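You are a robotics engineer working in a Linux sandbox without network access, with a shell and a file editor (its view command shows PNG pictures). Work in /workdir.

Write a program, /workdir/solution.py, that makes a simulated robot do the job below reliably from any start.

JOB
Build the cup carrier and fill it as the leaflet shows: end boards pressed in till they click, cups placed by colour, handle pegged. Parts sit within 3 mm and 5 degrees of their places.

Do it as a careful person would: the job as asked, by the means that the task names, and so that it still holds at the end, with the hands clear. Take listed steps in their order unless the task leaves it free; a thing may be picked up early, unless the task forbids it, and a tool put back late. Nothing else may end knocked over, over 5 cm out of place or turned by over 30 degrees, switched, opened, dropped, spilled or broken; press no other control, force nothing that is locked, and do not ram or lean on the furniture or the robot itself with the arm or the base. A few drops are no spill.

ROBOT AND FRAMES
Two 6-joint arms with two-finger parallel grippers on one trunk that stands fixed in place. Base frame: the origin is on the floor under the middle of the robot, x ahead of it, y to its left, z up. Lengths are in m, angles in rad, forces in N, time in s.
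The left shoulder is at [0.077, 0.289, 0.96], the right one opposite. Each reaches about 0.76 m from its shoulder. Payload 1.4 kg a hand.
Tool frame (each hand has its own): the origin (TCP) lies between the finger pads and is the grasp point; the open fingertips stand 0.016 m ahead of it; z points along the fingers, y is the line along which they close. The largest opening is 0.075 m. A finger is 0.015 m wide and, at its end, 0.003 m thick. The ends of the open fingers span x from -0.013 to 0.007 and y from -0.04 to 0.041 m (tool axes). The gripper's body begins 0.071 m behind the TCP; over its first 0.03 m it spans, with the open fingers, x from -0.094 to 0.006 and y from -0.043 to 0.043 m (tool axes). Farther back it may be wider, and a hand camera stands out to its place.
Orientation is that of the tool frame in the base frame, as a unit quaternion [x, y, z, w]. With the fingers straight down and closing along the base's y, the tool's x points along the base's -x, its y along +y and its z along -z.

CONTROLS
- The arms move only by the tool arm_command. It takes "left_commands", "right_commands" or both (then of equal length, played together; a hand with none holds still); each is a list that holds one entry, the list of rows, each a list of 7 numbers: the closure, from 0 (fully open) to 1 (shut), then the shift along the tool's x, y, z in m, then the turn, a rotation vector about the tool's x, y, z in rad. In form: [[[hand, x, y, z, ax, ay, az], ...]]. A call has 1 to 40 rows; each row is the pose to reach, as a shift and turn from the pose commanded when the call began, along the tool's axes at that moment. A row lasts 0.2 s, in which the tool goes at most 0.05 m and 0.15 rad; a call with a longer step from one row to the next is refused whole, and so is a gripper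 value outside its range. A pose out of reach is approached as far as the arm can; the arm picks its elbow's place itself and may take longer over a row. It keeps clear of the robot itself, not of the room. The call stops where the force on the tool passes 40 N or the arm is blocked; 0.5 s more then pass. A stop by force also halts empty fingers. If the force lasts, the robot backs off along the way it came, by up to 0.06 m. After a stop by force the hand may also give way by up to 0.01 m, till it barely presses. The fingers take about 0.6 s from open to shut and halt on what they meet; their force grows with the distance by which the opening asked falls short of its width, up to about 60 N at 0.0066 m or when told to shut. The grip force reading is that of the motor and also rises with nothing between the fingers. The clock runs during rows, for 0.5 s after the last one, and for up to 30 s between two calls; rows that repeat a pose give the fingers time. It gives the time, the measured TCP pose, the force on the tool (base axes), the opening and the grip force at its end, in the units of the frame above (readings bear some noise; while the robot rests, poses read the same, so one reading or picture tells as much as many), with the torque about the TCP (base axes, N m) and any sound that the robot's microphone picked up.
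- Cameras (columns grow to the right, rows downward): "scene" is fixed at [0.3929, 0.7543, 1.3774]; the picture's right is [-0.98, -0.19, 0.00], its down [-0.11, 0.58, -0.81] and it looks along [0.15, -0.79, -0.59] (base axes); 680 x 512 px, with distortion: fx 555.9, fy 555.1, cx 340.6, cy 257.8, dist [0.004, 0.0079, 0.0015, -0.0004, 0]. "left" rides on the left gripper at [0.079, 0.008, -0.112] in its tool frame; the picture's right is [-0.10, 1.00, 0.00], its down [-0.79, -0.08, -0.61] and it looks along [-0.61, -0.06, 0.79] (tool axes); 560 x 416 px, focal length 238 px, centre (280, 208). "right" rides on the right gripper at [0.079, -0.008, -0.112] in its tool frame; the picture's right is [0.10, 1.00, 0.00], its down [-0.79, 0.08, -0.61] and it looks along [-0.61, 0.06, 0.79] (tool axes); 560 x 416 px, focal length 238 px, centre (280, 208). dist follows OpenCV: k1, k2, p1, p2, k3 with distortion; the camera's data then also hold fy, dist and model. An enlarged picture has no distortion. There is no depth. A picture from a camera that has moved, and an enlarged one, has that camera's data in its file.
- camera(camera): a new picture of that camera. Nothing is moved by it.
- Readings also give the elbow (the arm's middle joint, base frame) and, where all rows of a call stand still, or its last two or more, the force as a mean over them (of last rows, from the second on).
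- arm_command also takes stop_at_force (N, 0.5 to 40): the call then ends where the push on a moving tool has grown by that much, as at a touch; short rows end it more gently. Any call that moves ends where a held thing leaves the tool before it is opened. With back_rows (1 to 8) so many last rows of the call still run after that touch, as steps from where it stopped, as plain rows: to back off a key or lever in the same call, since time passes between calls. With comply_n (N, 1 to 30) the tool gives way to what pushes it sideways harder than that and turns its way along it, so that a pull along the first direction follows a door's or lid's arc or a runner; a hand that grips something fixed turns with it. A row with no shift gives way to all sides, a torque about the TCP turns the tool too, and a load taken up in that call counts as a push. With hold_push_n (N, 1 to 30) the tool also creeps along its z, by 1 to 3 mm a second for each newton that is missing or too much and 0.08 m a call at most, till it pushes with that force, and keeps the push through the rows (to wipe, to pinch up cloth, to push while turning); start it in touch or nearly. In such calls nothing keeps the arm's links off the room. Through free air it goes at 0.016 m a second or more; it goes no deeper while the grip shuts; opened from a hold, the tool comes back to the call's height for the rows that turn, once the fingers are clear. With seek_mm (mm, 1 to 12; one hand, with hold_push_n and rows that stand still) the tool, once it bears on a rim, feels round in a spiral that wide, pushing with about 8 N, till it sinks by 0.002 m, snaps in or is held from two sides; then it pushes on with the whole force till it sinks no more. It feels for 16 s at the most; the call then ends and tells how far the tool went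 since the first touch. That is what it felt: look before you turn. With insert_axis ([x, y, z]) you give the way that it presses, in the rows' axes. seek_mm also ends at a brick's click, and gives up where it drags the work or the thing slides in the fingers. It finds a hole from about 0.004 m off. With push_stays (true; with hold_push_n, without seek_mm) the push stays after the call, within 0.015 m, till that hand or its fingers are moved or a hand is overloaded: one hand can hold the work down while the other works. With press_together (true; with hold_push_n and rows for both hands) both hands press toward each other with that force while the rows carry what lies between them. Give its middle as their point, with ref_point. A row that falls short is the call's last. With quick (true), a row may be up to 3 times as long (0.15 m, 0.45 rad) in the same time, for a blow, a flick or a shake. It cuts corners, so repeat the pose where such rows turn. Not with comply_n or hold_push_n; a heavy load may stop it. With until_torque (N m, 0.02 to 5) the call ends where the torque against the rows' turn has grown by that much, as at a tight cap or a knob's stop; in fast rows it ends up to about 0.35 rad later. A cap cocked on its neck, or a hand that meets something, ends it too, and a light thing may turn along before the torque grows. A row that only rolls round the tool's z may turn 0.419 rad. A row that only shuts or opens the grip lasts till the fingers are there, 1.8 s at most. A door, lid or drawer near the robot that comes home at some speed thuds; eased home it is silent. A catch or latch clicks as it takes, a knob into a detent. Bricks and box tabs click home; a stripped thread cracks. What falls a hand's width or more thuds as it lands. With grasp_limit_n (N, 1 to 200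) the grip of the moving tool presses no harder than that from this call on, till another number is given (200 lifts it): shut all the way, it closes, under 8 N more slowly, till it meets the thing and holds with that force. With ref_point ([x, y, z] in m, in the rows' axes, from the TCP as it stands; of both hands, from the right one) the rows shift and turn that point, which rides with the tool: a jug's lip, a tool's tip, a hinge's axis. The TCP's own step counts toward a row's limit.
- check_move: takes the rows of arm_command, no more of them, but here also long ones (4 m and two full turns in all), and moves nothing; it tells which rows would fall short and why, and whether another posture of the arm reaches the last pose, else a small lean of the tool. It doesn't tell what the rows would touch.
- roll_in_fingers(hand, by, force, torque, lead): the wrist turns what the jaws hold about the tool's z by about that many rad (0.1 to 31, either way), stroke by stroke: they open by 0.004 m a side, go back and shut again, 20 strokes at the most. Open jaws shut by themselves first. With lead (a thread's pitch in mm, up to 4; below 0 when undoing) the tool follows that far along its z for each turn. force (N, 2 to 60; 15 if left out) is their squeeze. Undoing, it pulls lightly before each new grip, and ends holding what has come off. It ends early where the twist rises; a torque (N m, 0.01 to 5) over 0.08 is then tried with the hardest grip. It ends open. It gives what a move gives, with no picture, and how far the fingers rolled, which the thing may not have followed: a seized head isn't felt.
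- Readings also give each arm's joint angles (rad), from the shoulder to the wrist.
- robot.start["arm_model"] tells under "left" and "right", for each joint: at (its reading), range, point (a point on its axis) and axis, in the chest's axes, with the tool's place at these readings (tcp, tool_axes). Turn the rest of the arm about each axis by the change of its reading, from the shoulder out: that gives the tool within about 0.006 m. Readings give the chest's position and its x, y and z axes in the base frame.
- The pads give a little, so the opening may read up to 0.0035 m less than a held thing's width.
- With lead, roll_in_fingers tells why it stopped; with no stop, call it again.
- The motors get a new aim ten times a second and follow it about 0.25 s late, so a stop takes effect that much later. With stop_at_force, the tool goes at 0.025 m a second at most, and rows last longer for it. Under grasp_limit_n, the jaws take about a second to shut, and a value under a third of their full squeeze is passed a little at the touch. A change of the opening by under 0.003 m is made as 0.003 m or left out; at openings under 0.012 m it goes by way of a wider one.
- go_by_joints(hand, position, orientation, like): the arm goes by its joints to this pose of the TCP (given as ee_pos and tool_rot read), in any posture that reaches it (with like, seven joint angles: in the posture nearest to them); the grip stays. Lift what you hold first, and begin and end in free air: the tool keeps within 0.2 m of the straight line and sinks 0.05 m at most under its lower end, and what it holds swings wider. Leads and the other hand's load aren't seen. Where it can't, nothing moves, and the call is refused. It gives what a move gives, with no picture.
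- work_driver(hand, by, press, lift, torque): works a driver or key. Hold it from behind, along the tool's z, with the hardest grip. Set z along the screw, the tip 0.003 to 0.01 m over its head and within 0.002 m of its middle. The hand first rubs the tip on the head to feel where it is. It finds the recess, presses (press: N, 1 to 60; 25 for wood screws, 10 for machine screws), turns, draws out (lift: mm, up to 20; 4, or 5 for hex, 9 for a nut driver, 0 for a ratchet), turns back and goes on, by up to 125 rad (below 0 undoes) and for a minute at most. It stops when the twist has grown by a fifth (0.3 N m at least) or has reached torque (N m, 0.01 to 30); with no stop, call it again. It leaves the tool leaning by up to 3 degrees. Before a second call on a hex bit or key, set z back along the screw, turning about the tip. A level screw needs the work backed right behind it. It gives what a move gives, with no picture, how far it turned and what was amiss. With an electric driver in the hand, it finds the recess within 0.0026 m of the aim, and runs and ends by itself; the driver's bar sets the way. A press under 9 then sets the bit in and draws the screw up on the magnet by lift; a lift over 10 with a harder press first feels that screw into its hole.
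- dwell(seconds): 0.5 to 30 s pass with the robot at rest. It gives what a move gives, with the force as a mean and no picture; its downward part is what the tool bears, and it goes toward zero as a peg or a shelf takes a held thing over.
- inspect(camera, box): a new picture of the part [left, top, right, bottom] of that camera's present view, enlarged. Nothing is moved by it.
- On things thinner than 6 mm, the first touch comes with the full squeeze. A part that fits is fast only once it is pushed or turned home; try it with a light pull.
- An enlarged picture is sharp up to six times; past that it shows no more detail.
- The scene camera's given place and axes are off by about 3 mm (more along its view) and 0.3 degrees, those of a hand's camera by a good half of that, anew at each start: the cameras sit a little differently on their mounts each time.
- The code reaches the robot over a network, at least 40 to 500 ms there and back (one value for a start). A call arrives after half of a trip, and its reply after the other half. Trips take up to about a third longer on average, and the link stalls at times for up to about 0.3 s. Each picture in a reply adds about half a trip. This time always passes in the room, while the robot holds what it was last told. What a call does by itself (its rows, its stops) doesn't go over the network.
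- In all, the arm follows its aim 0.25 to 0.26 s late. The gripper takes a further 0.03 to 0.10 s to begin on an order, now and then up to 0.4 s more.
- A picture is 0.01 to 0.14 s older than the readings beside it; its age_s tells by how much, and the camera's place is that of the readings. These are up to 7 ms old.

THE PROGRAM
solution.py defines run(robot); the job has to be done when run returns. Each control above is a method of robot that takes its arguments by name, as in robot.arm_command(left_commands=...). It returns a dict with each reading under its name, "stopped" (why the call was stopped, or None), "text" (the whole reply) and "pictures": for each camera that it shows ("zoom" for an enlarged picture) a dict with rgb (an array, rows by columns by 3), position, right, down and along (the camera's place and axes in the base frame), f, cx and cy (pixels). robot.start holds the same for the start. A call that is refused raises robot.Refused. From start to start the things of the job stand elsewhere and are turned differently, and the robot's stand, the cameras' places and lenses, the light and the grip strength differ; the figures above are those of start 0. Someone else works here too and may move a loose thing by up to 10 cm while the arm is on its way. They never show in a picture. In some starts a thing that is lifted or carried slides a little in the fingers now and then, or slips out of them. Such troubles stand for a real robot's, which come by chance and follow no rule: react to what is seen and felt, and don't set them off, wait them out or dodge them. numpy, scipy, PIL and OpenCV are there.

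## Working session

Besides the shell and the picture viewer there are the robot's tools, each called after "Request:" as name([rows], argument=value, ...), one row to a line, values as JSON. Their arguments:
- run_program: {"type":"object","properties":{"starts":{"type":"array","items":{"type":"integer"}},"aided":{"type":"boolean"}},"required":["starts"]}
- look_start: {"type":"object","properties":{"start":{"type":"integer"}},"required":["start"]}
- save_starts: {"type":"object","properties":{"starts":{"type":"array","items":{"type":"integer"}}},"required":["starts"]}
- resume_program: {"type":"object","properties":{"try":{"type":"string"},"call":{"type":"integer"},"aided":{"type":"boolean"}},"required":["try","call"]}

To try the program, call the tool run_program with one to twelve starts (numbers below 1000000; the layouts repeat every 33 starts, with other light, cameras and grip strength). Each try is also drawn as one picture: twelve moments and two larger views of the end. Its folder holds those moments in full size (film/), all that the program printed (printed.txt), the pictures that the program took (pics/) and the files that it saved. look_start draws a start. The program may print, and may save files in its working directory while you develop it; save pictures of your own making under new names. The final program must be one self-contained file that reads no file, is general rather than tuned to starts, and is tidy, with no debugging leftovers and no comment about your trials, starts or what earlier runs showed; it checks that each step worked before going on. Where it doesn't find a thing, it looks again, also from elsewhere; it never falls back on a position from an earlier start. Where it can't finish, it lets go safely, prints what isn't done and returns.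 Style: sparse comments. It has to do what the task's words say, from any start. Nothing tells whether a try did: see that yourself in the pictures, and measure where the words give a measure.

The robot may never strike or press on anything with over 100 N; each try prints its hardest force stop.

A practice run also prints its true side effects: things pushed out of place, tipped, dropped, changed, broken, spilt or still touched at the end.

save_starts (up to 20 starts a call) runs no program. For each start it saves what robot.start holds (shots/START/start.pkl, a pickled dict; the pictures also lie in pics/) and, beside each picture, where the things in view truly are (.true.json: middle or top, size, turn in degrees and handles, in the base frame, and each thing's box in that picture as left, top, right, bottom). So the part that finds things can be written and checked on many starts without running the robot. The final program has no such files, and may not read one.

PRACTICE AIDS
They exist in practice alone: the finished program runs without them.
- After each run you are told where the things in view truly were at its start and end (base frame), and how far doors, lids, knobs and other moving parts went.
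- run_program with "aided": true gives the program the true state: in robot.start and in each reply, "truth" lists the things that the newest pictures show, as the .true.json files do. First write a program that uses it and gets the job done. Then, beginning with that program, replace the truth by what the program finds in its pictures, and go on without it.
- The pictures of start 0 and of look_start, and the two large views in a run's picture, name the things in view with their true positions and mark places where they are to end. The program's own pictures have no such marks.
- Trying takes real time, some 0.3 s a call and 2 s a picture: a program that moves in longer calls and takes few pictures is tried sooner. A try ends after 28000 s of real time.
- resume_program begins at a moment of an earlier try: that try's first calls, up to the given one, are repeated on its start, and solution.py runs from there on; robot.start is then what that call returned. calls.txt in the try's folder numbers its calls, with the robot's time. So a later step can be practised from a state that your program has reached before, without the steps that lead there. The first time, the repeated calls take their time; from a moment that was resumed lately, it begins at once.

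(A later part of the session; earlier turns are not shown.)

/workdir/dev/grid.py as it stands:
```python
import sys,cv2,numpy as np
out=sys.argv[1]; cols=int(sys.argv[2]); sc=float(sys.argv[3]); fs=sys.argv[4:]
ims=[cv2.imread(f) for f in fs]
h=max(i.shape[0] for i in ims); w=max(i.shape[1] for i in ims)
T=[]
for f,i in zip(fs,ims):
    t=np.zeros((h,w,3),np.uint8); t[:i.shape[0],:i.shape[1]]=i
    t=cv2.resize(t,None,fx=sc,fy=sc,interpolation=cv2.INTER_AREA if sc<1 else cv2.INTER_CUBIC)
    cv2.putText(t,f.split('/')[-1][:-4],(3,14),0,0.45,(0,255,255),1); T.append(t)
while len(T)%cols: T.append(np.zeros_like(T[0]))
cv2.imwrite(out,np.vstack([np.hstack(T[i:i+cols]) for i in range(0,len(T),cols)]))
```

```bash
cd /workdir/runs; ls -d *; tail -40 036_start106/log.txt | cut -c1-220; sed -n 228,252p 036_start106/calls.txt | cut -c1-260
```

```text
002_start1
004_start8
005_start8
006_start0
006_start16
006_start23
007_start8
008_start1
008_start23
008_start5
009_start1
010_start1
011_start0
011_start1
011_start12
011_start14
011_start15
011_start16
011_start21
011_start28
011_start3
011_start5
012_start1
012_start14
013_start1
013_start14
013_start5
014_start1
015_start1
016_start1
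016_start12
016_start14
017_start1
017_start12
017_start14
018_start1
018_start12
018_start14
019_start1
019_start12
019_start14
020_start14
021_start14
022_start0
022_start1
022_start12
022_start15
022_start16
022_start5
023_start0
023_start1
023_start10
023_start12
023_start15
023_start16
023_start2
023_start4
023_start6
023_start7
023_start8
023_start9
024_start1
024_start14
024_start5
025_start2
026_start2
027_start0
027_start1
027_start10
027_start12
027_start15
027_start16
027_start2
027_start21
027_start3
027_start4
027_start8
027_start9
028_start16
029_start16
030_start44
030_start46
030_start50
030_start51
030_start52
030_start53
030_start55
030_start56
030_start57
030_start58
030_start59
030_start60
031_start1
031_start21
031_start39
031_start4
031_start40
031_start47
031_start59
031_start61
031_start62
031_start63
031_start64
031_start65
032_start66
032_start67
032_start68
032_start69
032_start70
032_start71
032_start72
032_start73
032_start74
032_start75
032_start76
032_start77
033_start66
033_start67
033_start68
033_start69
033_start70
033_start71
033_start72
033_start73
033_start74
033_start75
033_start76
033_start78
034_start66
034_start73
034_start78
034_start79
034_start80
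034_start81
034_start82
034_start83
034_start84
034_start85
034_start86
034_start87
035_start88
035_start89
035_start90
035_start91
035_start92
035_start93
035_start94
035_start95
035_start96
035_start97
035_start98
035_start99
036_start100
036_start101
036_start102
036_start103
036_start104
036_start105
036_start106
036_start107
036_start108
036_start109
036_start120
036_start129
248 446s checkpoint
249 446s again base 1 0.0 [ 0.3791 -0.0123  0.737 ]
249 446s travel right [0, 1, 0]
251 452s again base 2 0.05 [ 0.3819 -0.0063  0.737 ]
251 452s travel left [1, 2, 2]
254 463s travel right [0, 1, 0]
256 468s again base 3 0.1 [ 0.3817 -0.0047  0.737 ]
256 468s travel right [0, 1, 0]
258 475s again base 4 0.09 [ 0.3818 -0.0034  0.737 ]
258 475s travel right [0, 1, 0]
260 482s again base 5 0.09 [ 0.3818 -0.0034  0.737 ]
260 482s travel right [0, 1, 0]
262 487s again base 6 0.53 [0.3354 0.5117 0.737 ]
262 487s PLAN end board left True 0.6 [ -3.2   0.  112.    0.  180.    0. ] None 0.03 [-0.4072  0.151   2.2326  0.8121  1.6425 -1.1215]
262 487s travel left [0, 2, 1]
264 496s watch 2.2 2122 [-0.0871  0.3252 -0.1535]
264 496s travel right [0, 1, 0]
267 504s look [1.4, 1.9] [0.22, 0.39] 11 [ 1.1  0.1  3.4  0.1  0.1 -0.2] [ 3.1  0.1 -0.2 -0.   0.6  0.3] [0.72, 0.72, 0.72, 0.72] 0.86 [0.85, 0.86]
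267 504s UPSET the base is not where it was
267 504s checkpoint
267 504s travel right [0, 1, 0]
269 514s again base 1 0.0 [0.3354 0.5117 0.737 ]
269 514s travel right [0, 1, 0]
271 520s again base 2 0.49 [0.335  0.5126 0.737 ]
271 520s travel right [0, 1, 0]
273 527s again base 3 0.11 [0.3378 0.5119 0.737 ]
273 527s travel right [0, 1, 0]
275 532s again base 4 0.28 [0.3338 0.5139 0.737 ]
275 532s travel right [0, 1, 0]
277 540s again base 5 0.28 [0.3338 0.5139 0.737 ]
277 540s travel right [0, 1, 0]
279 547s again base 6 0.28 [0.3338 0.5139 0.737 ]
279 547s travel right [0, 1, 0]
281 552s again base 7 0.28 [0.3338 0.5139 0.737 ]
281 552s travel right [0, 1, 0]
283 558s again base 8 0.28 [0.3338 0.5139 0.737 ]
283 558s travel right [0, 1, 0]
284 564s travel left [1, 2, 1]
291 582s travel left [1, 2, 0]
293 588s end 932 101
228 406.7 s arm_command
229 408.0 s arm_command
230 410.5 s arm_command
231 410.7 s inspect
232 411.0 s inspect
233 413.5 s arm_command
234 419.4 s arm_command
235 421.1 s arm_command
236 421.3 s inspect
237 423.0 s arm_command
238 423.2 s inspect
239 425.7 s arm_command
240 427.4 s arm_command
241 429.3 s arm_command
242 431.6 s arm_command
243 436.8 s arm_command
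244 440.9 s arm_command
245 442.4 s arm_command
246 445.5 s arm_command
247 445.7 s inspect
248 446.0 s inspect
249 447.3 s camera
250 452.0 s arm_command
251 452.2 s camera
252 455.8 s arm_command
```

```bash
cd /workdir/runs; grep -n -E "^(22[0-9]|23[0-9]|24[0-9]) " 036_start106/log.txt | cut -c1-260; cd ../dev; python grid.py v/a.png 2 0.9 ../runs/036_start106/look0236.jpg ../runs/036_start106/look0238.jpg ../runs/036_start106/look0248.jpg; sed -n 240,278p src/m_job.py; cat src/j_grasps.py
```

```text
156:220 394s look [1.9, 3.9] [0.82, 0.85] 8 [-0.5  0.3 -0.   0.  -0.   0. ] [ 0.2 -0.3 -0.5 -0.  -0.1 -0.1] [1.26, 1.26, 1.26] 0.86 [0.83, 0.87]
157:220 394s      seen [-1.   0.1 27.1  0.1  0.1  0.1] [ 0.  -0.1  0.1] [-0.6 -1.3  0.4 -0.1 -0.4  0.1]
158:221 396s      in [ 0.2 -2.4 20.  -0.6 -0.3 -0.1] [-0.5 -0.6  0.7]
159:222 399s      shaken [-1.1  1.6  9.2  0.2  0.1  0. ] [-0.2  1.2 -1.8]
160:223 401s      down [ 0.2 -0.4  1.1 -0.1 -0.1  0. ] [-0.5  0.2  0.6]
161:224 403s      pressed [-0.7 -0.5 -0.3 -0.2 -0.  -0.1] [-0.3  1.1  6.6]
162:227 405s look [2.1, 3.9] [0.81, 0.82] 6 [ 0.  -0.2  0.1  0.  -0.   0. ] [-0.3  0.2  0.5 -0.   0.1 -0.1] [1.23, 1.23, 1.23] 0.84 [0.86, 0.83]
163:227 405s      seen [ 0.6 -0.7  0.8 -0.2 -0.3 -0.1] [-0.8  0.9 -0.3] [-0.5 -1.4  0.5 -0.  -0.5  0.1]
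164:232 410s look [2.1, 3.9] [0.82, 0.83] 6 [-1.1 -0.4 -1.2  0.2 -0.  -0. ] [-0.1  0.4  0.3 -0.  -0.   0. ] [1.25, 1.25, 1.25] 0.86 [0.87, 0.85]
165:232 410s      seen [ 0.5 -0.5  0.1  0.3 -0.2 -0. ] [ 0.1 -0.3 -0.5] [0. 0. 0. 0. 0. 0.]
166:232 410s SITS cross slat 0.0008869813359122292
167:232 410s checkpoint
168:232 410s PLAN end board left True 2.3 [ -3.2   0.  112.    0.  180.    0. ] 0.009641055259877655 0.03 [0.5461 0.6116 1.5586 1.0108 1.6353 0.6098]
169:233 414s travel left [0, 2, 1]
170:236 421s look [1.4] [0.79] 19 [-0.9  2.7  0.2 -0.8  0.3 -0. ] [0.8, 1.08, 1.15] 0.72 [0.72]
171:238 423s look [1.8] [0.81] 11 [-0.3 -0.1 -1.  -0.2 -0.  -0. ] [1.16, 1.17, 1.17] 0.73 [0.73]
172:240 427s at [-1.1 -1.3 -0.5 -0.  -0.1  0. ]
173:241 429s shut 0.0074 [-1.1 -0.8 -0.7 -0.1 -0.2 -0.3]
174:242 432s travel left [5, 2, 1]
175:245 442s watch 1.7 2253 [-0.033   0.2747 -0.116 ]
176:245 442s travel right [0, 1, 0]
177:248 446s look [1.4, 1.6] [0.51, 0.3] 10 [ 1.4 -0.9  0.4  0.2 -0.1 -0. ] [-0.9 -1.8 -0.9  0.1 -0.4 -0.1] [0.77, 0.77, 0.75, 0.78] 0.76 [0.86, 0.66]
178:248 446s UPSET the base is not where it was
179:248 446s checkpoint
180:249 446s again base 1 0.0 [ 0.3791 -0.0123  0.737 ]
181:249 446s travel right [0, 1, 0]
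        return best[1]

    def shift_carrier(self, plan):
        self.drags += 1
        self.drag(*plan)
        if any(map(self.fitted, self.cups)):
            self.touch_up()

    def put(self, hand, option, seat):
        self.make_room(hand, option.joints)
        fit_in(self, hand.load, hand, hand.grasp, seat)
        self.drags = 0

    def set_right(self, part):
        """Goes back to a part that seems not to be home in its seat; tells whether it had to be touched."""
        seat = part.parent
        goal = seat.parent.world() @ seat.seat
        options = reach(self.spaces(part), part.shape, [goal], True)
        if not options:
            return False
        hand, grasp = min(options, key=lambda k: k[1].cost + options[k].cost + 20 * (part.shape is PEG and slanting(k[1])))
        relabel(part, part.world() @ inv(goal) @ options[hand, grasp].part)
        self.make_room(hand, options[hand, grasp].joints)
        hand.open(grasp.narrow)
        return fit_in(self, part, hand, grasp, seat)

    def review(self):
        """Looks at the whole carrier with both hands, and notes how far each part is off its place."""
        carrier = self.family(self.base)
        tops = np.vstack([apply(n.world(), n.shape.dots[n.shape.facing[:, 2] > 0.9][::15])
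                          for n in carrier if n.shape.hue != 'wood'])
        hands = [hand for hand in self.hands if self.watch(hand, tops, [self.other(hand).q])] or self.hands
        self.look([(hand, np.vstack([corners(n) for n in carrier])) for hand in hands], self.base)
        self.off = {n: norm(misfit(n), axis=1).max() for n in carrier[1:]}
        spy('review', [(n.name, round(d / MM, 1)) for n, d in self.off.items()])  #DBG

    def mend(self, parts):
        """Sets right the first of the parts that a closer look finds off its place; tells whether there was one."""
        for part in parts:
# ---------------------------------------------------------------- how each part is taken and put in

class Grasp:
    """The tool's pose on a part, its width there, and the openings for taking it and for leaving it in its seat."""

    def __init__(self, T, width, cost, fitting=True, *, spare):
        self.T, self.width, self.cost, self.fitting = T, width * MM, cost, fitting
        self.wide, self.narrow = (width + np.array(spare)) * MM


class Kind:
    """How a part is handled; lengths are in mm.

    `pinches` (x, z, closing axis, width) are where it may be taken from any side, `turns` is its symmetry,
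    `mouths` are the distances from home at which it meets an opening, `push` is the force that seats it,
    `play` how loosely it then sits and `leeway` how far off any of its corners may end."""

    def __init__(self, grasps, pinches, spare, squeeze, turns, mouths, push, play, leeway, way=-EZ):
        self.grasps = [Grasp(*grasp, spare=spare) for grasp in grasps]
        self.spare, self.squeeze = spare, squeeze
        self.turns = np.array([turn(z=2 * math.pi * k / turns) for k in range(turns)])
        self.mouths, self.push, self.way = np.array(mouths) * MM, push, way
        self.play, self.leeway = np.r_[np.array(play[:3]) * MM, np.array(play[3:]) * DEG], leeway * MM
        self.close_grasps = [Grasp(*grasp, spare=[spare[1]] * 2) for grasp in grasps]
        self.odd_grasps = [grasp for pinch in pinches for grasp in all_round(*pinch)]


def all_round(x, z, axis, width):
    site = shift(x * MM, 0, z * MM) @ {'x': turn(z=math.pi / 2), 'y': np.eye(4), 'z': turn(x=math.pi / 2)}[axis]
    return [Grasp(site @ turn(y=angle * DEG) @ turn(z=roll) @ shift(z=(depth - 16) * MM), width,
                  6 / (1 + depth / 2) + abs(x) / 50, False, spare=(13, 13))
            for angle in range(0, 360, 18) for roll in (0, math.pi) for depth in (0, 2.2, 5, 9)]


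def by_the_tips(x, low, lean, heading=0):
    """A grasp whose lower fingertip corner is at the height `low`, with the tips' middle at x along its heading."""
    T = hanging(0, 0, 0, 0, lean)
    tips = apply(T, [[6.5 * MM, 0, 16 * MM], [-5 * MM, 0, 16 * MM]])
    return turn(z=heading * DEG) @ shift(x * MM - tips[:, 0].mean(), 0, low * MM - tips[:, 2].min()) @ T


HOVER = 0.045
CUP = Kind([(by_the_tips(-3 + lean / 5, low, lean), 48.6, abs(lean - 12) / 20 + (low - 49) / 7)
            for low, leans in ((49, (0, 12, 25)), (56, (-12, 0, 12, 23, 34, 44))) for lean in leans]
           + [(by_the_tips(-3 + lean / 5, 50, lean), 48.6, lean / 20, False) for lean in (53, 62)],
           [(0, 22, 'y', 46), (0, 52, 'y', 48)], (18, 6), 25, 24, [42], 0, (2.5, 2.5, 0.5, 0.3, 0.3, 0), 1.7)
KINDS = {
    LONG: Kind([(by_the_tips(x, low, lean), 6, abs(x) / 30 + abs(lean - 5) / 25 + (low - 21) / 5)
                for x, low in ((0, 21), (-62, 26), (0, 28), (58, 26)) for lean in (-15, 0, 10, 20, 32, 42)],
               [(x, z, 'y', 6) for x in (0, 62) for z in (14, 36)] + [(95, 14, 'y', 6)]
               + [(x, 25, 'z', 50) for x in (0, 48, 77)],
               (18, 14), 200, 2, [8], 5, (0.8, 0.5, 0.7, 3, 0.4, 0.3), 2.8),
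    CROSS: Kind([(by_the_tips(x - 6 + lean / 3 + (28 - low) / 2, low, lean), 8, 1 + abs(lean - 5) / 25 + (low - 21) / 4)
                 for x in (-31, 31) for low, leans in ((21, (-5, 5, 18)), (27, (-15, -5, 5, 18, 30, 42)))
                 for lean in leans]
                + [(by_the_tips(x, 22, lean), 8, 2, False) for x, lean in ((55, -10), (58, 0), (64, 15), (-55, 45))],
                [(31, 14, 'y', 8), (31, 28, 'y', 8), (62, 31, 'y', 8), (0, 31, 'y', 8)]
                + [(x, 21, 'z', 42) for x in (16, 48, 70)],
                (10, 10), 200, 2, [42, 21], 8, (0.8, 0.6, 0.8, 1.5, 0.5, 0.5), 2.5),
    END: Kind([(by_the_tips(-4 + lean / 3, low, lean), 8, abs(lean - 5) / 20 + 0.3 * (low < 90))
               for low in (72, 96) for lean in (-15, -7, 0, 8, 16, 26)]
              + [(by_the_tips(-3 + lean / 4, 103, lean, 90), 37, 1.5 + abs(lean - 15) / 20)
                 for lean in (-10, 0, 10, 20, 30, 40)],
              [(31, 16, 'y', 8), (60, 40, 'y', 8), (25, 62, 'y', 8), (0, 100, 'y', 8), (0, 112, 'x', 37)],
              (13, 13), 200, 2, [42, 21, 8], 32, (0.5, 0.5, 0.7, 0.6, 0.3, 0.3), 3),
    BAR: Kind([(by_the_tips(-109 + lean / 30, -5.5, lean), 14, abs(lean - 35) / 15) for lean in (35, 42)]
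              + [(by_the_tips(108, -5.5, lean, 180), 14, abs(lean) / 15) for lean in (-20, -10, 0, 10)]
              + [(by_the_tips(x, -5.5, lean), 14, abs(x) / 50 + lean / 30, False)
                 for x in (-100, -50, 0) for lean in (0, 15, 30, 42)],
              [(x, 0, axis, width) for x in (0, 50, 92) for axis, width in (('y', 14), ('z', 16))],
              (22, 12), 200, 2, [219, 180, 33], 0, (4, 0.6, 0.7, 1.5, 0.3, 0.3), 2, EX),
    PEG: Kind([(hanging(0, 0, 19 * MM, 0, lean) @ shift(x=0.5 * MM, z=-11.5 * MM), 13.6, abs(lean) / 60)
               for lean in (-120, -105, -90, -72, -58, -48, -20, 0, 20, 40, 48, 58, 68, 78, 90, 105, 120)]
              + [(hanging(0, 0, 6 * MM, 0, lean) @ shift(z=-11.5 * MM), 13.6, 2, False) for lean in (90, -90, 120)]
              + [(hanging(0, 0, 0.5 * MM, -side * slant, 90) @ turn(z=side * math.pi / 2) @ shift(-2 * MM, 0, -12 * MM),
                  49, 3.5, False) for slant in (0, 30, 42) for side in (1, -1)],
              [(0, 12, 'y', 13.6)], (13, 8), 40, 24, [24], 0, (0.5, 0.5, 3, 1, 1, 0), 2),
    **{shape: CUP for shape in CUPS.values()}}

# The leaflet: where the parts go on the base, and the pegs on the bar.
PLACES = {
    LONG: [shift(0, y * MM, 6 * MM) for y in (-PITCH, 0, PITCH)],
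    CROSS: [flat(x * MM, 0, math.pi / 2, 14 * MM) for x in (-31, 31)],
    END: [flat(x * MM, 0, math.pi / 2, 6 * MM) for x in (-93, 93)],
    **{CUPS[hue]: [shift(x * MM, 31 * MM, 14 * MM), shift(-x * MM, -31 * MM, 14 * MM)]
       for hue, x in (('blue', -PITCH), ('green', PITCH), ('white', 0))},
    BAR: [shift(z=(6 + HOLE_Z) * MM)],
    PEG: [shift(x * MM, 0, 8 * MM) for x in (-PEG_X, PEG_X)]}


class Option:
    """One way to be at a part: its pose as the grasp takes it, and the joint angles along the stroke that leads there."""

    def __init__(self, part, joints, cost):
        self.part, self.joints, self.cost, self.gap = part, joints, cost, None


def alike(shape, poses):
    """All the poses that a part can't be told apart in; a lying peg is also taken a little from the side."""
    turns = KINDS[shape].turns
    if shape is PEG and poses[0][2, 2] < 0.7:
        level = [T @ turn(z=math.atan2(T[2, 1], T[2, 0])) for T in poses]
        return np.array([T @ turn(z=(half + roll) * DEG) for T in level for half in (0, 180) for roll in (0, -12, 12)])
    return np.array([T @ R for T in poses for R in turns])


def way_up(tool):
    """The steepest way up along which the fingers come off what is between them."""
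    return unit(EZ - tool[..., 2:3, 1] * tool[..., :3, 1] - 0.01 * tool[..., :3, 2] * abs(tool[..., 2:3, 1]))


def strokes(shape, poses, grasp, fitting):
    """The tool's poses on its way to each of the part's poses, from home backward."""
    kind = KINDS[shape]
    length = kind.mouths[0] + 0.02 if fitting else HOVER
    backs = length * (-poses[:, :3, :3] @ kind.way if fitting else way_up(poses @ grasp.T))
    tools = np.repeat((poses @ grasp.T)[:, None], int(length / 0.04) + 2, 1)
    tools[..., :3, 3] += np.linspace(0, 1, tools.shape[1])[:, None] * backs[:, None]
    return tools


def awkwardness(hand, tools):
    joints, margin = hand.joints_for(tools)
    margin, wrist = margin.min(-1), abs(joints[..., 4:] - [math.pi / 2, 0]).max(-2)
    return joints, np.where(margin > 0.06, 10 * np.maximum(0.3 - margin, 0) + wrist @ [0.8, 0.3], np.inf)


def tightness(gap):
    return np.inf if gap < TIGHT else 0.025 / gap - 0.025 / FAR_OFF


def lowness(height):
    return np.inf if height < -MM else 0.6 * max(0, 2 - height / MM)


def reach(spaces, shape, poses, fitting=False, only=None, grasps=None):
    """For each (hand, grasp) that can get at a part in one of these poses, the best way of doing so."""
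    poses, grasps, found = alike(shape, poses), grasps or KINDS[shape].grasps, {}
    for space, grasp in [(s, g) for s in spaces for g in dict.fromkeys(grasps + [s.hand.grasp] * bool(s.hand.load))]:
        if fitting > grasp.fitting or (only is not None and (space.hand, grasp) not in only):
            continue
        hull, shut = hull_at(grasp.narrow if fitting else grasp.wide), hull_at(grasp.width)
        choices = [Option(*o) for o in zip(poses, *awkwardness(space.hand, strokes(shape, poses, grasp, fitting)))]
        while (best := min(choices, key=lambda o: o.cost)).cost < np.inf and best.gap is None:
            best.cost += lowness(apply(best.part @ grasp.T, hull)[:, 2].min() - TABLE)
            best.gap = FAR_OFF
            for q, X in [(q, hull) for q in best.joints] + [(best.joints[0], shut)] * (grasp.fitting > fitting):
                if best.cost < np.inf and best.gap > TIGHT:
                    best.gap = min(best.gap, space.gap(q, X, TABLE - 0.02))
            best.cost += tightness(best.gap)
        if best.cost < np.inf:
            found[space.hand, grasp] = best
    return found


def pair(picks, puts):
    """The best (cost, hand, grasp, pick, put) with one grasp for both."""
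    plans = [(pick.cost + grasp.cost + puts[hand, grasp].cost, hand, grasp, pick, puts[hand, grasp])
             for (hand, grasp), pick in picks.items() if (hand, grasp) in puts]
    return min(plans, key=first, default=(np.inf, None, None, None, None))


def outlook(places, shape, T, partners, around=None):
    """For each of many places on the table, the least cost of getting at a part that is at T in its frame.

    `partners` gives the (hand, grasp) in question and what each costs elsewhere; `around` holds what is in the way."""
    fitting, best, fixed = around is not None, np.full(len(places), np.inf), {}
    for (hand, grasp), extra in partners.items():
        tools = strokes(shape, alike(shape, [T]), grasp, fitting)
        if grasp not in fixed:
            hulls = [apply(tool, hull_at(grasp.narrow if fitting else grasp.wide)) for tool in tools[:, 0]]
            fixed[grasp] = np.array([tightness(nearest(around, X)) if fitting else lowness(X[:, 2].min())
                                     for X in hulls])
        clear = fixed[grasp] < np.inf
        if clear.any():
            costs = awkwardness(hand, places[:, None, None] @ tools[clear][:, [0, -1]])[1] + fixed[grasp][clear]
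            best = np.minimum(best, costs.min(1) + grasp.cost + extra)
    return best


class Floor:
    """How much room the things and the table's edges leave at each spot of the table."""

    def __init__(self, things, table):
        self.table = table
        self.tree = tree_of(np.unique(np.round(np.vstack([n.dots() for n in things])[:, :2] / CELL), axis=0) * CELL)

    def room(self, places, outline):
        X = np.einsum('pij,kj->pki', places[:, :2, :3], outline) + places[:, None, :2, 3]
        edges = self.table.depth(X).min(1) + 0.008
        return np.minimum(self.tree.query(X, distance_upper_bound=0.08)[0].min(1), edges).clip(max=0.08)

    def places(self, ends, gap, yaws, outline, least):
        spots = itertools.product(*(np.arange(lo, hi, gap) for lo, hi in np.transpose(ends)), yaws)
        places = np.array([flat(*spot) for spot in spots])
        return places[self.room(places, outline) > least]


def sparse(X, gap):
    return X[np.unique(np.round(X[:, :2] / gap), axis=0, return_index=True)[1]]
```

View /workdir/dev/v/a.png

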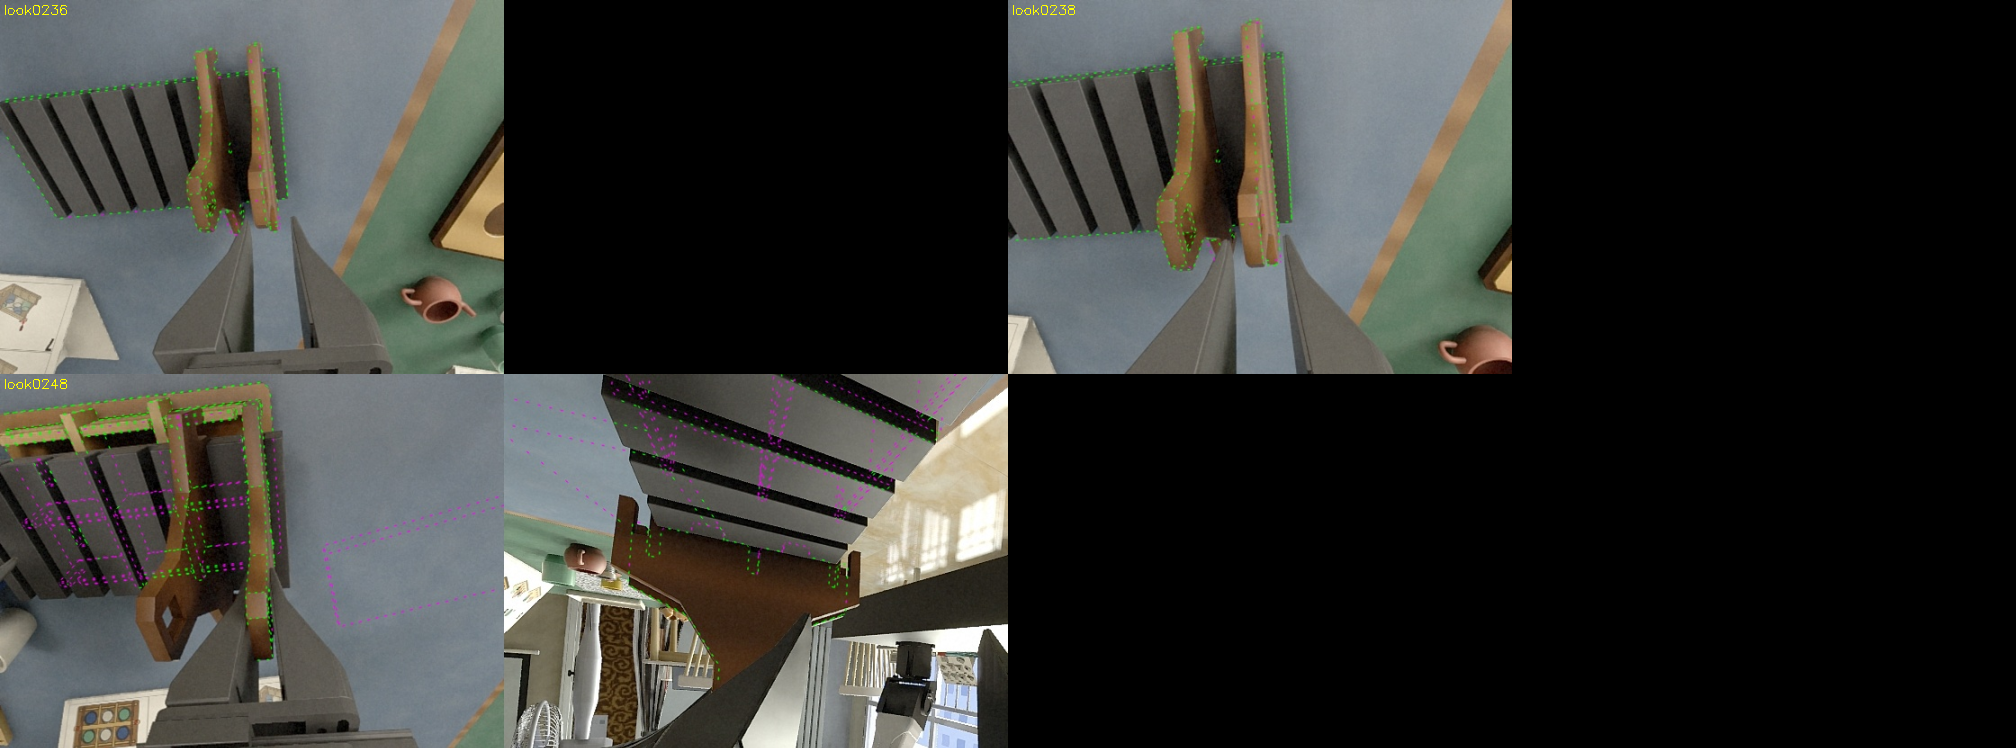

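```bash
cd /workdir/dev; cat src/h_stock.py; grep -n "RACK" src/b_shapes.py src/e_find.py src/a_geom.py; cat t110.py; cat spy.py
```

```text
# ---------------------------------------------------------------- what is on the table

SEEN = 0.45
IN_RACK = np.array([2 * MM, 0.5 * MM, 0, 1.5 * DEG, 0, 0.4 * DEG])

# The ways in which a thing may rest: its pose over its foot, the level that shows best (mm), its period in yaw.
RESTS = {BASE: [(shift(), 14, 180)], STAND: [(shift(), 29, 180)],
         BAR: [(shift(z=8 * MM), 12, 180), (shift(z=7 * MM) @ turn(x=math.pi / 2), 11, 180)],
         PEG: [(shift(z=6.8 * MM) @ turn(y=math.pi / 2), 7, 360), (shift(z=30 * MM), 48, 0)],
         CROSS: [(shift(), 30, 180)], **{shape: [(shift(), 66, 0)] for shape in CUPS.values()}}


def loose(name, shape, T=None):
    return Node(name, shape, RESTS.get(shape, [[None]])[0][0], Node('foot', T=T, play=LOOSE))


def set_free(node):
    node.parent, node.T = Node('foot', T=node.world(), play=LOOSE), np.eye(4)


def seated(T, parent, play):
    node = Node('seat', T=T, parent=parent, play=play)
    node.seat = T
    return node


def hunt(views, node, known, area):
    """Looks for a loose thing; tells the evidence for the place that it gives it."""
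    found = []
    for node.T, level, period in RESTS[node.shape]:
        worth = search(views, node.parent, [node], known, area, level * MM, period * DEG, spread(8, 0, 0, 8))
        found.append((worth - 0.06 * (node.shape is BAR) * len(found), node.T, node.parent.T))
    worth, node.T, node.parent.T = max(found, key=first)
    return worth


def find_leaflet(views, leaflet, known, area):
    best = 0, None
    spots = area.lattice()
    white = overhead(views, ['white'], spots, TABLE + 5 * MM, known)
    cloth = np.maximum(overhead(views, ['cloth'], spots, TABLE, known), 0)
    for yaw in np.arange(-40, 41, 1.5):
        strip = np.zeros((231, 231), np.float32)
        strip[116:126, 10:221] = 1 / 2110
        strip = cv2.warpAffine(strip, cv2.getRotationMatrix2D((115, 115), yaw, 1), strip.shape)
        score = cv2.filter2D(white, -1, strip) + cv2.filter2D(cloth, -1, strip[::-1, ::-1].copy())
        k = np.unravel_index(score.argmax(), score.shape)
        best = max(best, (score[k], flat(*spots[k], yaw * DEG)), key=first)
    if best[0] > 0:
        leaflet.parent.T = best[1]
        Fit(views, [leaflet], known, {leaflet.parent: spread(10, 0, 0, 3)})
    return best[0]


class Stock:
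    """The things of the job, as the survey's pictures show them."""

    def __init__(self, views, base):
        self.table, self.base = find_table(views), base
        self.rack = loose('rack', RACK)
        names = ['long slat'] * 3 + ['cross slat'] * 2 + ['end board'] * 2
        self.plates = [Node(name, shape, parent=seated(shift(0, (k - 3) * 36 * MM, 6 * MM), self.rack.parent, IN_RACK))
                       for k, (name, shape) in enumerate(zip(names, [LONG] * 3 + [CROSS] * 2 + [END] * 2))]
        self.cups = [loose(hue + ' cup', CUPS[hue]) for hue in ('green', 'blue', 'white') for _ in range(2)]
        self.bar, self.stand = loose('handle bar', BAR), loose('peg block', STAND)
        self.leaflet, self.pegs = loose('leaflet', LEAFLET), [loose('peg', PEG) for _ in range(2)]
        self.things, self.all = [base], [base]
        self.enter(search(views, self.rack.parent, self.plates, self.things, self.table, 0.04, 2 * math.pi),
                   self.rack, *self.plates)
        self.enter(find_leaflet(views, self.leaflet, self.things, self.table), self.leaflet)
        for node in [*self.cups, self.bar, self.stand, *self.pegs]:
            self.enter(hunt(views, node, self.things, self.table), node)

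    def enter(self, worth, *nodes):
        spy(nodes[0].name, round(worth, 2), nodes[0].middle())  #DBG
        self.all += nodes
        self.things += nodes if worth > SEEN else ()
src/b_shapes.py:141:RACK = Shape(block(-56, 56, -125, 125, 0, 20), 'dark')
from off2 import *
import dbg
dbg.spy=lambda *a: print('  .',*a)
for f in sys.argv[1:]:
    J,views,sights,subject,guesses=undump(f);upgrade(J)
    print(f,tw(subject.world()),subject.world()[:3,2].round(2))
    try: J.match(views,sights,subject,[END_FOR_END])
    except Upset as e: print(e)
    print('   ->',tw(subject.world()),subject.world()[:3,2].round(2))
import os,time,pickle,io
def spy(*a): print('  .',*a,flush=True)
def spy_reply(hand,reply): pass
def spy_look(*a): pass
def spy_fit(*a): pass
def checkpoint(*a): pass
def tw(T): d=twist(T); return np.round(np.r_[d[:3]*1e3,d[3:]/DEG],1)
def _named():
    G=globals();N={k:v for k,v in G.items() if isinstance(v,Shape) or (isinstance(v,type) and k in('Node','View','Hand','Job','Stock','Cell','Grasp','Option','Area'))}
    for k in('FINGERS','LIMBS'): N.update({f'{k}{i}':s for i,s in enumerate(G[k])})
    N.update({f'g{j}_{i}':g for j,k in enumerate(KINDS.values()) for i,g in enumerate(k.grasps)})
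    N.update({f'o{j}_{i}':g for j,k in enumerate(KINDS.values()) for i,g in enumerate(k.close_grasps+k.odd_grasps)})
    N.update({'cup'+k:s for k,s in CUPS.items()});return N
def dump(obj,f):
    ids={id(v):k for k,v in _named().items()}
    class P(pickle.Pickler):
        def persistent_id(s,o): return 'robot' if hasattr(type(o),'is_robot') and not isinstance(o,type) else ids.get(id(o))
    with open(f,'wb') as o: P(o).dump(obj)
def undump(f,robot=None):
    N=_named();N['robot']=robot
    class U(pickle.Unpickler):
        def persistent_load(s,k): return N[k]
    return U(open(f,'rb')).load()
def draw(view,nodes,hiders,sc=2,fit=None,gain=.7):
    im=cv2.resize((255*(view.rgb/255.)**gain).astype(np.uint8),None,fx=sc,fy=sc,interpolation=cv2.INTER_CUBIC)
    for o in ([o for o in fit.lines if o.view is view] if fit else [Outline(view,n,hiders,7) for n in nodes]):
        if not len(o.X):continue
        uv=o.locate()
        if not fit:o.aim()
        for i,(u,a,s) in enumerate(zip(uv,o.along,o.span)):
            col=(0,255,255) if not fit else (0,255,0) if o.hold[i]>.4 else (255,0,255)
            p,q=[tuple(np.round(((u+k*a*s*.15+.5)*sc-.5)*16).astype(int)) for k in (-1,1)]
            cv2.line(im,p,q,col,1,cv2.LINE_AA,4)
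    return im
def spy_move(*a): pass
def spy_views(*a): pass
def upgrade(job):
    if not hasattr(job,'missed'): job.missed=Counter();job.clicked={n for n in job.home if n.shape is END}
    return job
_up=upgrade
def upgrade(job):
    _up(job)
    if not hasattr(job,'rakes'): job.rakes=Counter()
    return job
_up2=upgrade
def upgrade(job):
    _up2(job)
    if not hasattr(job,'table'): job.table=Area(job.bounds)
    return job
```

```bash
cd /workdir/dev; cat src/c_vision.py src/a_geom.py
```

```text
# ---------------------------------------------------------------- fitting the shapes to pictures

class Node:
    """A frame that rides on its parent; it may carry a shape, and `play` is how far it may be from where it was."""

    def __init__(self, name, shape=None, T=None, parent=None, play=None):
        self.name, self.shape, self.parent, self.play = name, shape, parent, play
        self.T = np.eye(4) if T is None else T
        self.seat, self.share = None, 1.0

    def world(self):
        return self.T if self.parent is None else self.parent.world() @ self.T

    def chain(self):
        return [self] + ([] if self.parent is None else self.parent.chain())

    def dots(self):
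        return apply(self.world(), self.shape.dots)

    def middle(self):
        return apply(self.world(), self.shape.centre)


def corners(node, T=None):
    return apply(node.world() if T is None else T, node.shape.corners)


def settle(poses):
    for node, T in poses.items():
        node.T = T


def camera_pose(picture):
    u, _, vt = np.linalg.svd(np.c_[picture['right'], picture['down'], picture['along']])
    return pose(picture['position'], u @ vt)


def sample(image, uv):
    flat_uv = np.asarray(uv, np.float32).reshape(-1, 2)
    n = len(flat_uv)
    grid = np.zeros((n // 1024 + 1, 1024, 2), np.float32)
    grid.reshape(-1, 2)[:n] = flat_uv
    out = cv2.remap(image, grid, None, cv2.INTER_LINEAR, borderMode=cv2.BORDER_REPLICATE)
    return out.reshape(-1, *image.shape[2:])[:n].reshape(np.shape(uv)[:-1] + image.shape[2:])


def hue_score(tone, hue):
    """How well tones (log colours, less that of the cloth) agree with a hue."""
    a, b, light = tone[..., 0] - tone[..., 1], tone[..., 1] - tone[..., 2], tone.mean(-1)
    if hue == 'wood':
        return ramp(a + b, 0.35, 0.58) * ramp(b - 0.35 * a, -0.05, 0.05) * ramp(a, 0, 0.1)
    if hue == 'red':
        return ramp(a - 2 * b, 0.1, 0.35) * ramp(a, 0.2, 0.4)
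    if hue == 'green':
        return ramp(b - a, 0.15, 0.3) * ramp(a, 0.1, 0)
    if hue == 'blue':
        return np.maximum(ramp(-a - b, 0.15, 0.35), ramp(-b, 0.02, 0.14) * ramp(light, -0.4, -0.8))
    if hue == 'white':
        return ramp(np.hypot(a - 0.17, b - 0.2), 0.2, 0.12) * ramp(light, -0.7, -0.4)
    if hue == 'dark':
        return ramp(light, -0.1, -0.4)
    return ramp(np.hypot(a, b), 0.14, 0.07)


class View:
    """A hand's picture, taken from the frame `eye` past the nodes in `body`."""

    def __init__(self, picture, eye, body=(), cloth=None):
        self.eye, self.body = eye, list(body)
        self.f = float(picture['f'])
        self.c = np.array([picture['cx'], picture['cy']], float) - PIXEL_MIDDLE
        self.rgb = np.ascontiguousarray(picture['rgb'])
        self.size = np.array(self.rgb.shape[1::-1])
        self.cloth = self.commonest_tone() if cloth is None else cloth
        self.tones, self.zoom = {}, 1.0

    def commonest_tone(self):
        spots = np.mgrid[0.3:0.7:0.005, -0.45:0.45:0.005, TABLE:TABLE + 1].reshape(3, -1).T
        tone = np.log(sample(cv2.blur(self.rgb, (5, 5)), self.project(spots[self.sees(spots, [])])) + 14.0)
        chroma = np.diff(tone)
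        near = norm(chroma[::20, None] - chroma, axis=2) < 0.04
        return np.median(tone[near[near.sum(1).argmax()]], 0).astype(np.float32)

    def tone(self, blur):
        if blur not in self.tones:
            self.tones[blur] = np.log(cv2.GaussianBlur(self.rgb.astype(np.float32), (0, 0), blur) + 14) - self.cloth
        return self.tones[blur]

    def freeze(self):
        """Cuts the view loose from its hand, which may then move on."""
        self.eye = Node('eye', T=self.eye.world())
        self.body = [Node(n.name, n.shape, inv(self.eye.T) @ n.world(), self.eye) for n in self.body]
        return self

    def cover(self, nodes):
        """The pixels that the nodes or the robot take up."""
        mask = np.zeros(self.rgb.shape[:2], np.uint8)
        for node in [*nodes, *self.body]:
            P = apply(inv(self.eye.world()) @ node.world(), node.shape.quads)
            for quad in np.round(self.pixels(P[P[..., 2].min(1) > 0.01])).astype(np.int32):
                cv2.fillConvexPoly(mask, quad, 1)
        return cv2.dilate(mask, np.ones((5, 5), np.uint8))

    def pixels(self, P):
        return self.f * P[..., :2] / np.maximum(P[..., 2:], 1e-3) + self.c

    def project(self, X):
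        return self.pixels(apply(inv(self.eye.world()), X))

    def inside(self, uv, margin=2):
        return ((uv >= margin) & (uv <= self.size - 1 - margin)).all(-1)

    def rays(self, uv):
        uv = np.asarray(uv, float)
        return np.concatenate([(uv - self.c) / self.f, np.ones(uv.shape[:-1] + (1,))], -1)

    def on_level(self, uv, z):
        T = self.eye.world()
        d = self.rays(uv) @ T[:3, :3].T
        return T[:3, 3] + d * ((z - T[2, 3]) / d[..., 2:])

    def sees(self, X, hiders, slack=0.4 * MM):
        from_world = inv(self.eye.world())
        P = apply(from_world, X)
        seen = (P[:, 2] > 0.02) & self.inside(self.pixels(P))
        reach = 1 - slack / norm(P, axis=1)
        for node in [*self.body, *hiders]:
            pick = np.flatnonzero(seen)
            if not len(pick):
                break
            s, T = node.shape, from_world @ node.world()
            origin, d = inv(T)[:3, 3], P[pick] @ T[:3, :3] + 1e-12
            t0, t1 = (s.lo - origin) / d, (s.hi - origin) / d
            enter, leave = np.minimum(t0, t1).max(1), np.maximum(t0, t1).min(1)
            near = (enter <= leave) & (leave > 0) & (enter < reach[pick])
            if not near.any():
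                continue
            pick, d = pick[near], d[near]
            depth = ((s.quads[:, 0] - origin) * s.normals).sum(1)
            front = depth < -1e-7
            V = s.quads[front] - origin
            walls = np.cross(V, np.roll(V, -1, 1)).transpose(1, 2, 0)
            i, j = np.nonzero(np.logical_and.reduce([d @ wall <= 1e-14 for wall in walls]))
            t = depth[front][j] / np.minimum((d[i] * s.normals[front][j]).sum(1), -1e-12)
            seen[pick[i[t < reach[pick[i]]]]] = False
        return seen

    def shows(self, node, hiders):
        """The area, in pixels, over which the node should show, and the part of it that has its hue."""
        T, s = node.world(), node.shape
        step = len(s.dots) // 400 + 1
        X = apply(T, s.dots[::step] + 0.5 * MM * s.facing[::step])
        sight = self.eye.world()[:3, 3] - X
        area = (sight * (s.facing[::step] @ T[:3, :3].T)).sum(1) / norm(sight, axis=1) ** 3
        area = np.maximum(area, 0) * self.sees(X, hiders) * step * (3.5 * MM * self.f) ** 2
        return area.sum(), area @ hue_score(sample(self.tone(0.7), self.project(X)), s.hue)


PIXEL_MIDDLE = 0.5


class Outline:
    """Points on the edges of a node that a view can see, and the picture's edges near each of them."""

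    def __init__(self, view, node, hiders, gap):
        self.view, self.node = view, node
        s, T = node.shape, inv(view.eye.world()) @ node.world()
        sight = unit(inv(T)[:3, 3] - (s.a + s.b) / 2)
        f1, f2 = (s.n1 * sight).sum(1), (s.n2 * sight).sum(1)
        rim = (f1 > 0) != (f2 > 0)
        A, B = apply(T, s.a), apply(T, s.b)
        k = np.flatnonzero((rim | (s.sharp & (f1 > 0))) & (np.maximum(A[:, 2], B[:, 2]) > 0.03))
        length = norm(np.cross(s.b[k] - s.a[k], sight[k]), axis=1) * view.f / np.maximum((A + B)[k, 2] / 2, 0.08)
        count = np.clip(np.round(length / gap), 1, 150).astype(int)
        e = np.repeat(k, count)
        along = (np.arange(len(e)) - np.repeat(np.cumsum(count) - count, count) + 0.5) / np.repeat(count, count)
        span = np.repeat(length / count, count)
        X = s.a[e] + (s.b - s.a)[e] * along[:, None]
        ok = span > (0.3 if s is PEG else 1.2)
        ok[ok] = view.sees(apply(node.world(), X[ok]), hiders)
        e = e[ok]
        self.X, self.span, self.rim = X[ok], np.minimum(span[ok], gap), rim[e]
        self.tangent, self.out = unit(s.b - s.a)[e], unit(s.n1 + s.n2)[e]
        self.weight = self.span / gap

    def locate(self):
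        T = inv(self.view.eye.world()) @ self.node.world()
        self.P = apply(T, self.X)
        return self.view.pixels(self.P)

    def aim(self):
        self.uv = self.locate()
        R = (inv(self.view.eye.world()) @ self.node.world())[:3, :3]
        self.along = unit(self.view.pixels(self.P + 1e-4 * self.tangent @ R.T) - self.uv)
        self.normal = self.along[:, ::-1] * [1, -1]
        outward = self.view.pixels(self.P + 1e-4 * self.out @ R.T) - self.uv
        self.normal *= np.where((self.normal * outward).sum(1) < 0, -1, 1)[:, None]

    def profile(self, reach, blur):
        """Strength of the picture's edges along each point's normal."""
        self.aim()
        step = max(0.5, blur * 0.6)
        pad = int(round((1.2 + blur) / step))
        offsets = np.arange(-int(reach / step) - pad, int(reach / step) + pad + 1) * step
        side = np.linspace(-0.4, 0.4, 5)[:, None, None] * self.span[:, None] * self.along
        grid = (self.uv + side)[:, :, None] + offsets[:, None] * self.normal[:, None]
        tone = sample(self.view.tone(blur), grid).mean(0)
        slope = (tone[:, pad + 1:tone.shape[1] - pad + 1] - tone[:, pad - 1:-pad - 1]) * (0.6 + blur) / step
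        grey = slope.mean(2)
        strength = np.sqrt(grey ** 2 + 1.5 * ((slope - grey[..., None]) ** 2).sum(2))
        own = hue_score(tone, self.node.shape.hue)
        inner, outer = own[:, :-2 * pad], own[:, 2 * pad:]
        fits = np.where(self.rim[:, None], inner, np.maximum(inner, outer))
        return offsets[pad:-pad], strength, 0.1 + 0.9 * fits

    def search(self, reach, blur):
        offsets, g, fits = self.profile(reach, blur)
        left, mid, right = g[:, :-2], g[:, 1:-1], g[:, 2:]
        worth = np.where((mid > left) & (mid >= right), ramp(mid, 0.015, 0.3) ** 0.7 * fits[:, 1:-1], 0)
        where = offsets[1:-1] + (offsets[1] - offsets[0]) * np.clip(
            (right - left) / np.maximum(2 * (2 * mid - left - right), 1e-9), -0.5, 0.5)
        top = np.argsort(-worth, 1)[:, :5]
        self.found, self.worth = np.take_along_axis(where, top, 1), np.take_along_axis(worth, top, 1)

    def match(self, width):
        miss = self.found - ((self.locate() - self.uv) * self.normal).sum(1)[:, None]
        w = self.worth * np.exp(-0.5 * (miss / width) ** 2)
        total = w.sum(1)
        return (w * miss).sum(1) / (total + 1e-9), total / (total + 0.12)

    def spill(self):
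        """For each point, whether the node's hue goes on beyond its rim."""
        beyond = sample(self.view.tone(0.7), self.locate() + (2 + self.view.zoom) * self.normal)
        return self.rim * hue_score(beyond, self.node.shape.hue)

    def jacobian(self, free):
        eye, P = self.view.eye.world(), self.P
        grad = np.c_[self.normal, -(self.normal * P[:, :2]).sum(1) / P[:, 2]] * (self.view.f / P[:, 2:]) @ eye[:3, :3].T
        X = apply(eye, P)
        J = np.zeros((len(P), 6 * len(free)))
        for i, node in enumerate(free):
            sign = (node in self.node.chain()) - (node in self.view.eye.chain())
            if sign:
                T = node.world()
                J[:, 6 * i:6 * i + 6] = sign * np.c_[grad @ T[:3, :3], np.cross(X - T[:3, 3], grad) @ T[:3, :3]]
        return J


COARSE = [(14, 2.0, 6, 3), (7, 1.2, 3, 1.5), (4, 0.7, 1.5, 0.7), (3, 0.7, 0.8, 0.6)]
FINE, WIDE = COARSE[1:], [(26, 3.2, 11, 5)] + COARSE


class Fit:
    """Moves the nodes in `free` (node: spread of its prior) till the edges of `nodes` lie on those in the views."""

    def __init__(self, views, nodes, hiders, free, stages=COARSE, priors=None, gap=9):
        order = list(free)
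        priors = {**{n: n.T if n.seat is None else n.seat for n in order}, **(priors or {})}
        stiff = np.concatenate([np.maximum(free[n], 1e-6) ** -2.0 for n in order] or [np.zeros(0)])
        H = np.diag(stiff)
        for k, (reach, blur, wide, narrow) in enumerate(stages):
            if k in (0, len(stages) - 2):
                lines = [Outline(v, n, hiders, gap) for v in views for n in nodes]
                lines = [o for o in lines if len(o.X)]
            scales = [o.view.zoom ** (0.3 + 0.23 * (len(stages) - 1 - k)) for o in lines]
            for o, scale in zip(lines, scales):
                o.search(reach * scale, blur * scale)
            J = np.vstack([o.jacobian(order) for o in lines] or [np.zeros((0, len(stiff)))])
            for width in np.geomspace(wide, narrow, 6) if lines and order else ():
                miss, w = np.hstack([np.array(o.match(width * s)) * [o.weight ** 0, o.weight / (1 + width * s) ** 2]
                                     for o, s in zip(lines, scales)])
                off = np.concatenate([twist(inv(priors[n]) @ n.T) for n in order])
                H = J.T @ (J * w[:, None]) + np.diag(stiff)
                step = 1.3 * np.linalg.solve(H, J.T @ (w * miss) - stiff * off)
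                for i, n in enumerate(order):
                    n.T = n.T @ untwist(step[6 * i:6 * i + 6])
        self.lines, self.covariance = lines, inv(H)
        self.cost = sum(((twist(inv(priors[n]) @ n.T) / np.maximum(free[n], 1e-6)) ** 2).sum() for n in order)
        for o in lines:
            o.hold = o.match(0.8 * o.view.zoom ** 0.5)[1]

    def support(self, nodes, view=None):
        """The share of the nodes' edge points that the pictures bear out, and their number."""
        lines = [o for o in self.lines if o.node in nodes and view in (None, o.view)]
        count = sum(o.weight.sum() for o in lines)
        return sum((o.hold * o.weight).sum() for o in lines) / max(count, 1e-6), count
import contextlib
import itertools
import math
import re
from collections import Counter

import cv2
import numpy as np
from scipy import ndimage
from scipy.optimize import least_squares
from scipy.spatial import cKDTree
from scipy.spatial.transform import Rotation

MM = 1e-3
DEG = math.pi / 180
TABLE = 0.73
EX, EY, EZ = np.eye(3)
DOWN = np.diag([-1.0, 1.0, -1.0, 1.0])
norm, inv = np.linalg.norm, np.linalg.inv


class Failed(Exception):
    pass


class Upset(Failed):
    """A trouble that another go may mend; `lost` has to be looked for once it has come `patience` times."""

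    def __init__(self, text, lost=None, patience=1):
        super().__init__(text)
        self.lost, self.patience = lost, patience


class Stopped(Upset):
    pass


class Slid(Upset):
    pass


# ---------------------------------------------------------------- poses

def first(items):
    return items[0]


def ramp(x, lo, hi):
    return np.clip((x - lo) / (hi - lo), 0, 1)


def unit(v):
    return v / np.maximum(norm(v, axis=-1, keepdims=True), 1e-12)


def wrap(a, period=2 * math.pi):
    return (a + period / 2) % period - period / 2


def pose(p=(0, 0, 0), r=(0, 0, 0)):
    T = np.eye(4)
    T[:3, :3] = r if np.ndim(r) == 2 else cv2.Rodrigues(np.array(r, float))[0]
    T[:3, 3] = p
    return T


def shift(x=0.0, y=0.0, z=0.0):
    return pose((x, y, z))


def turn(x=0.0, y=0.0, z=0.0):
    return pose(r=(x, y, z))


def flat(x, y, yaw, z=TABLE):
    return pose((x, y, z), (0, 0, yaw))


def hanging(x, y, z, heading=0.0, lean=0.0, sway=0.0):
    """A tool pose with the fingers down; angles in degrees, a lean takes the fingertips toward the heading."""
    return flat(x, y, heading * DEG, z) @ turn(y=-lean * DEG) @ turn(x=sway * DEG) @ DOWN


def twist(T):
    return np.r_[T[:3, 3], Rotation.from_matrix(T[:3, :3]).as_rotvec()]


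def untwist(d):
    return pose(d[:3], d[3:])


def apply(T, X):
    return np.asarray(X) @ T[:3, :3].T + T[:3, 3]


def yaw_of(T):
    return math.atan2(T[1, 0], T[0, 0])


def levelled(T):
    return flat(*T[:2, 3], yaw_of(T))


def between(A, B, s):
    return A @ untwist(s * twist(inv(A) @ B))


def spread(xy, z, tilt, yaw):
    return np.array([xy * MM, xy * MM, z * MM, tilt * DEG, tilt * DEG, yaw * DEG])
```

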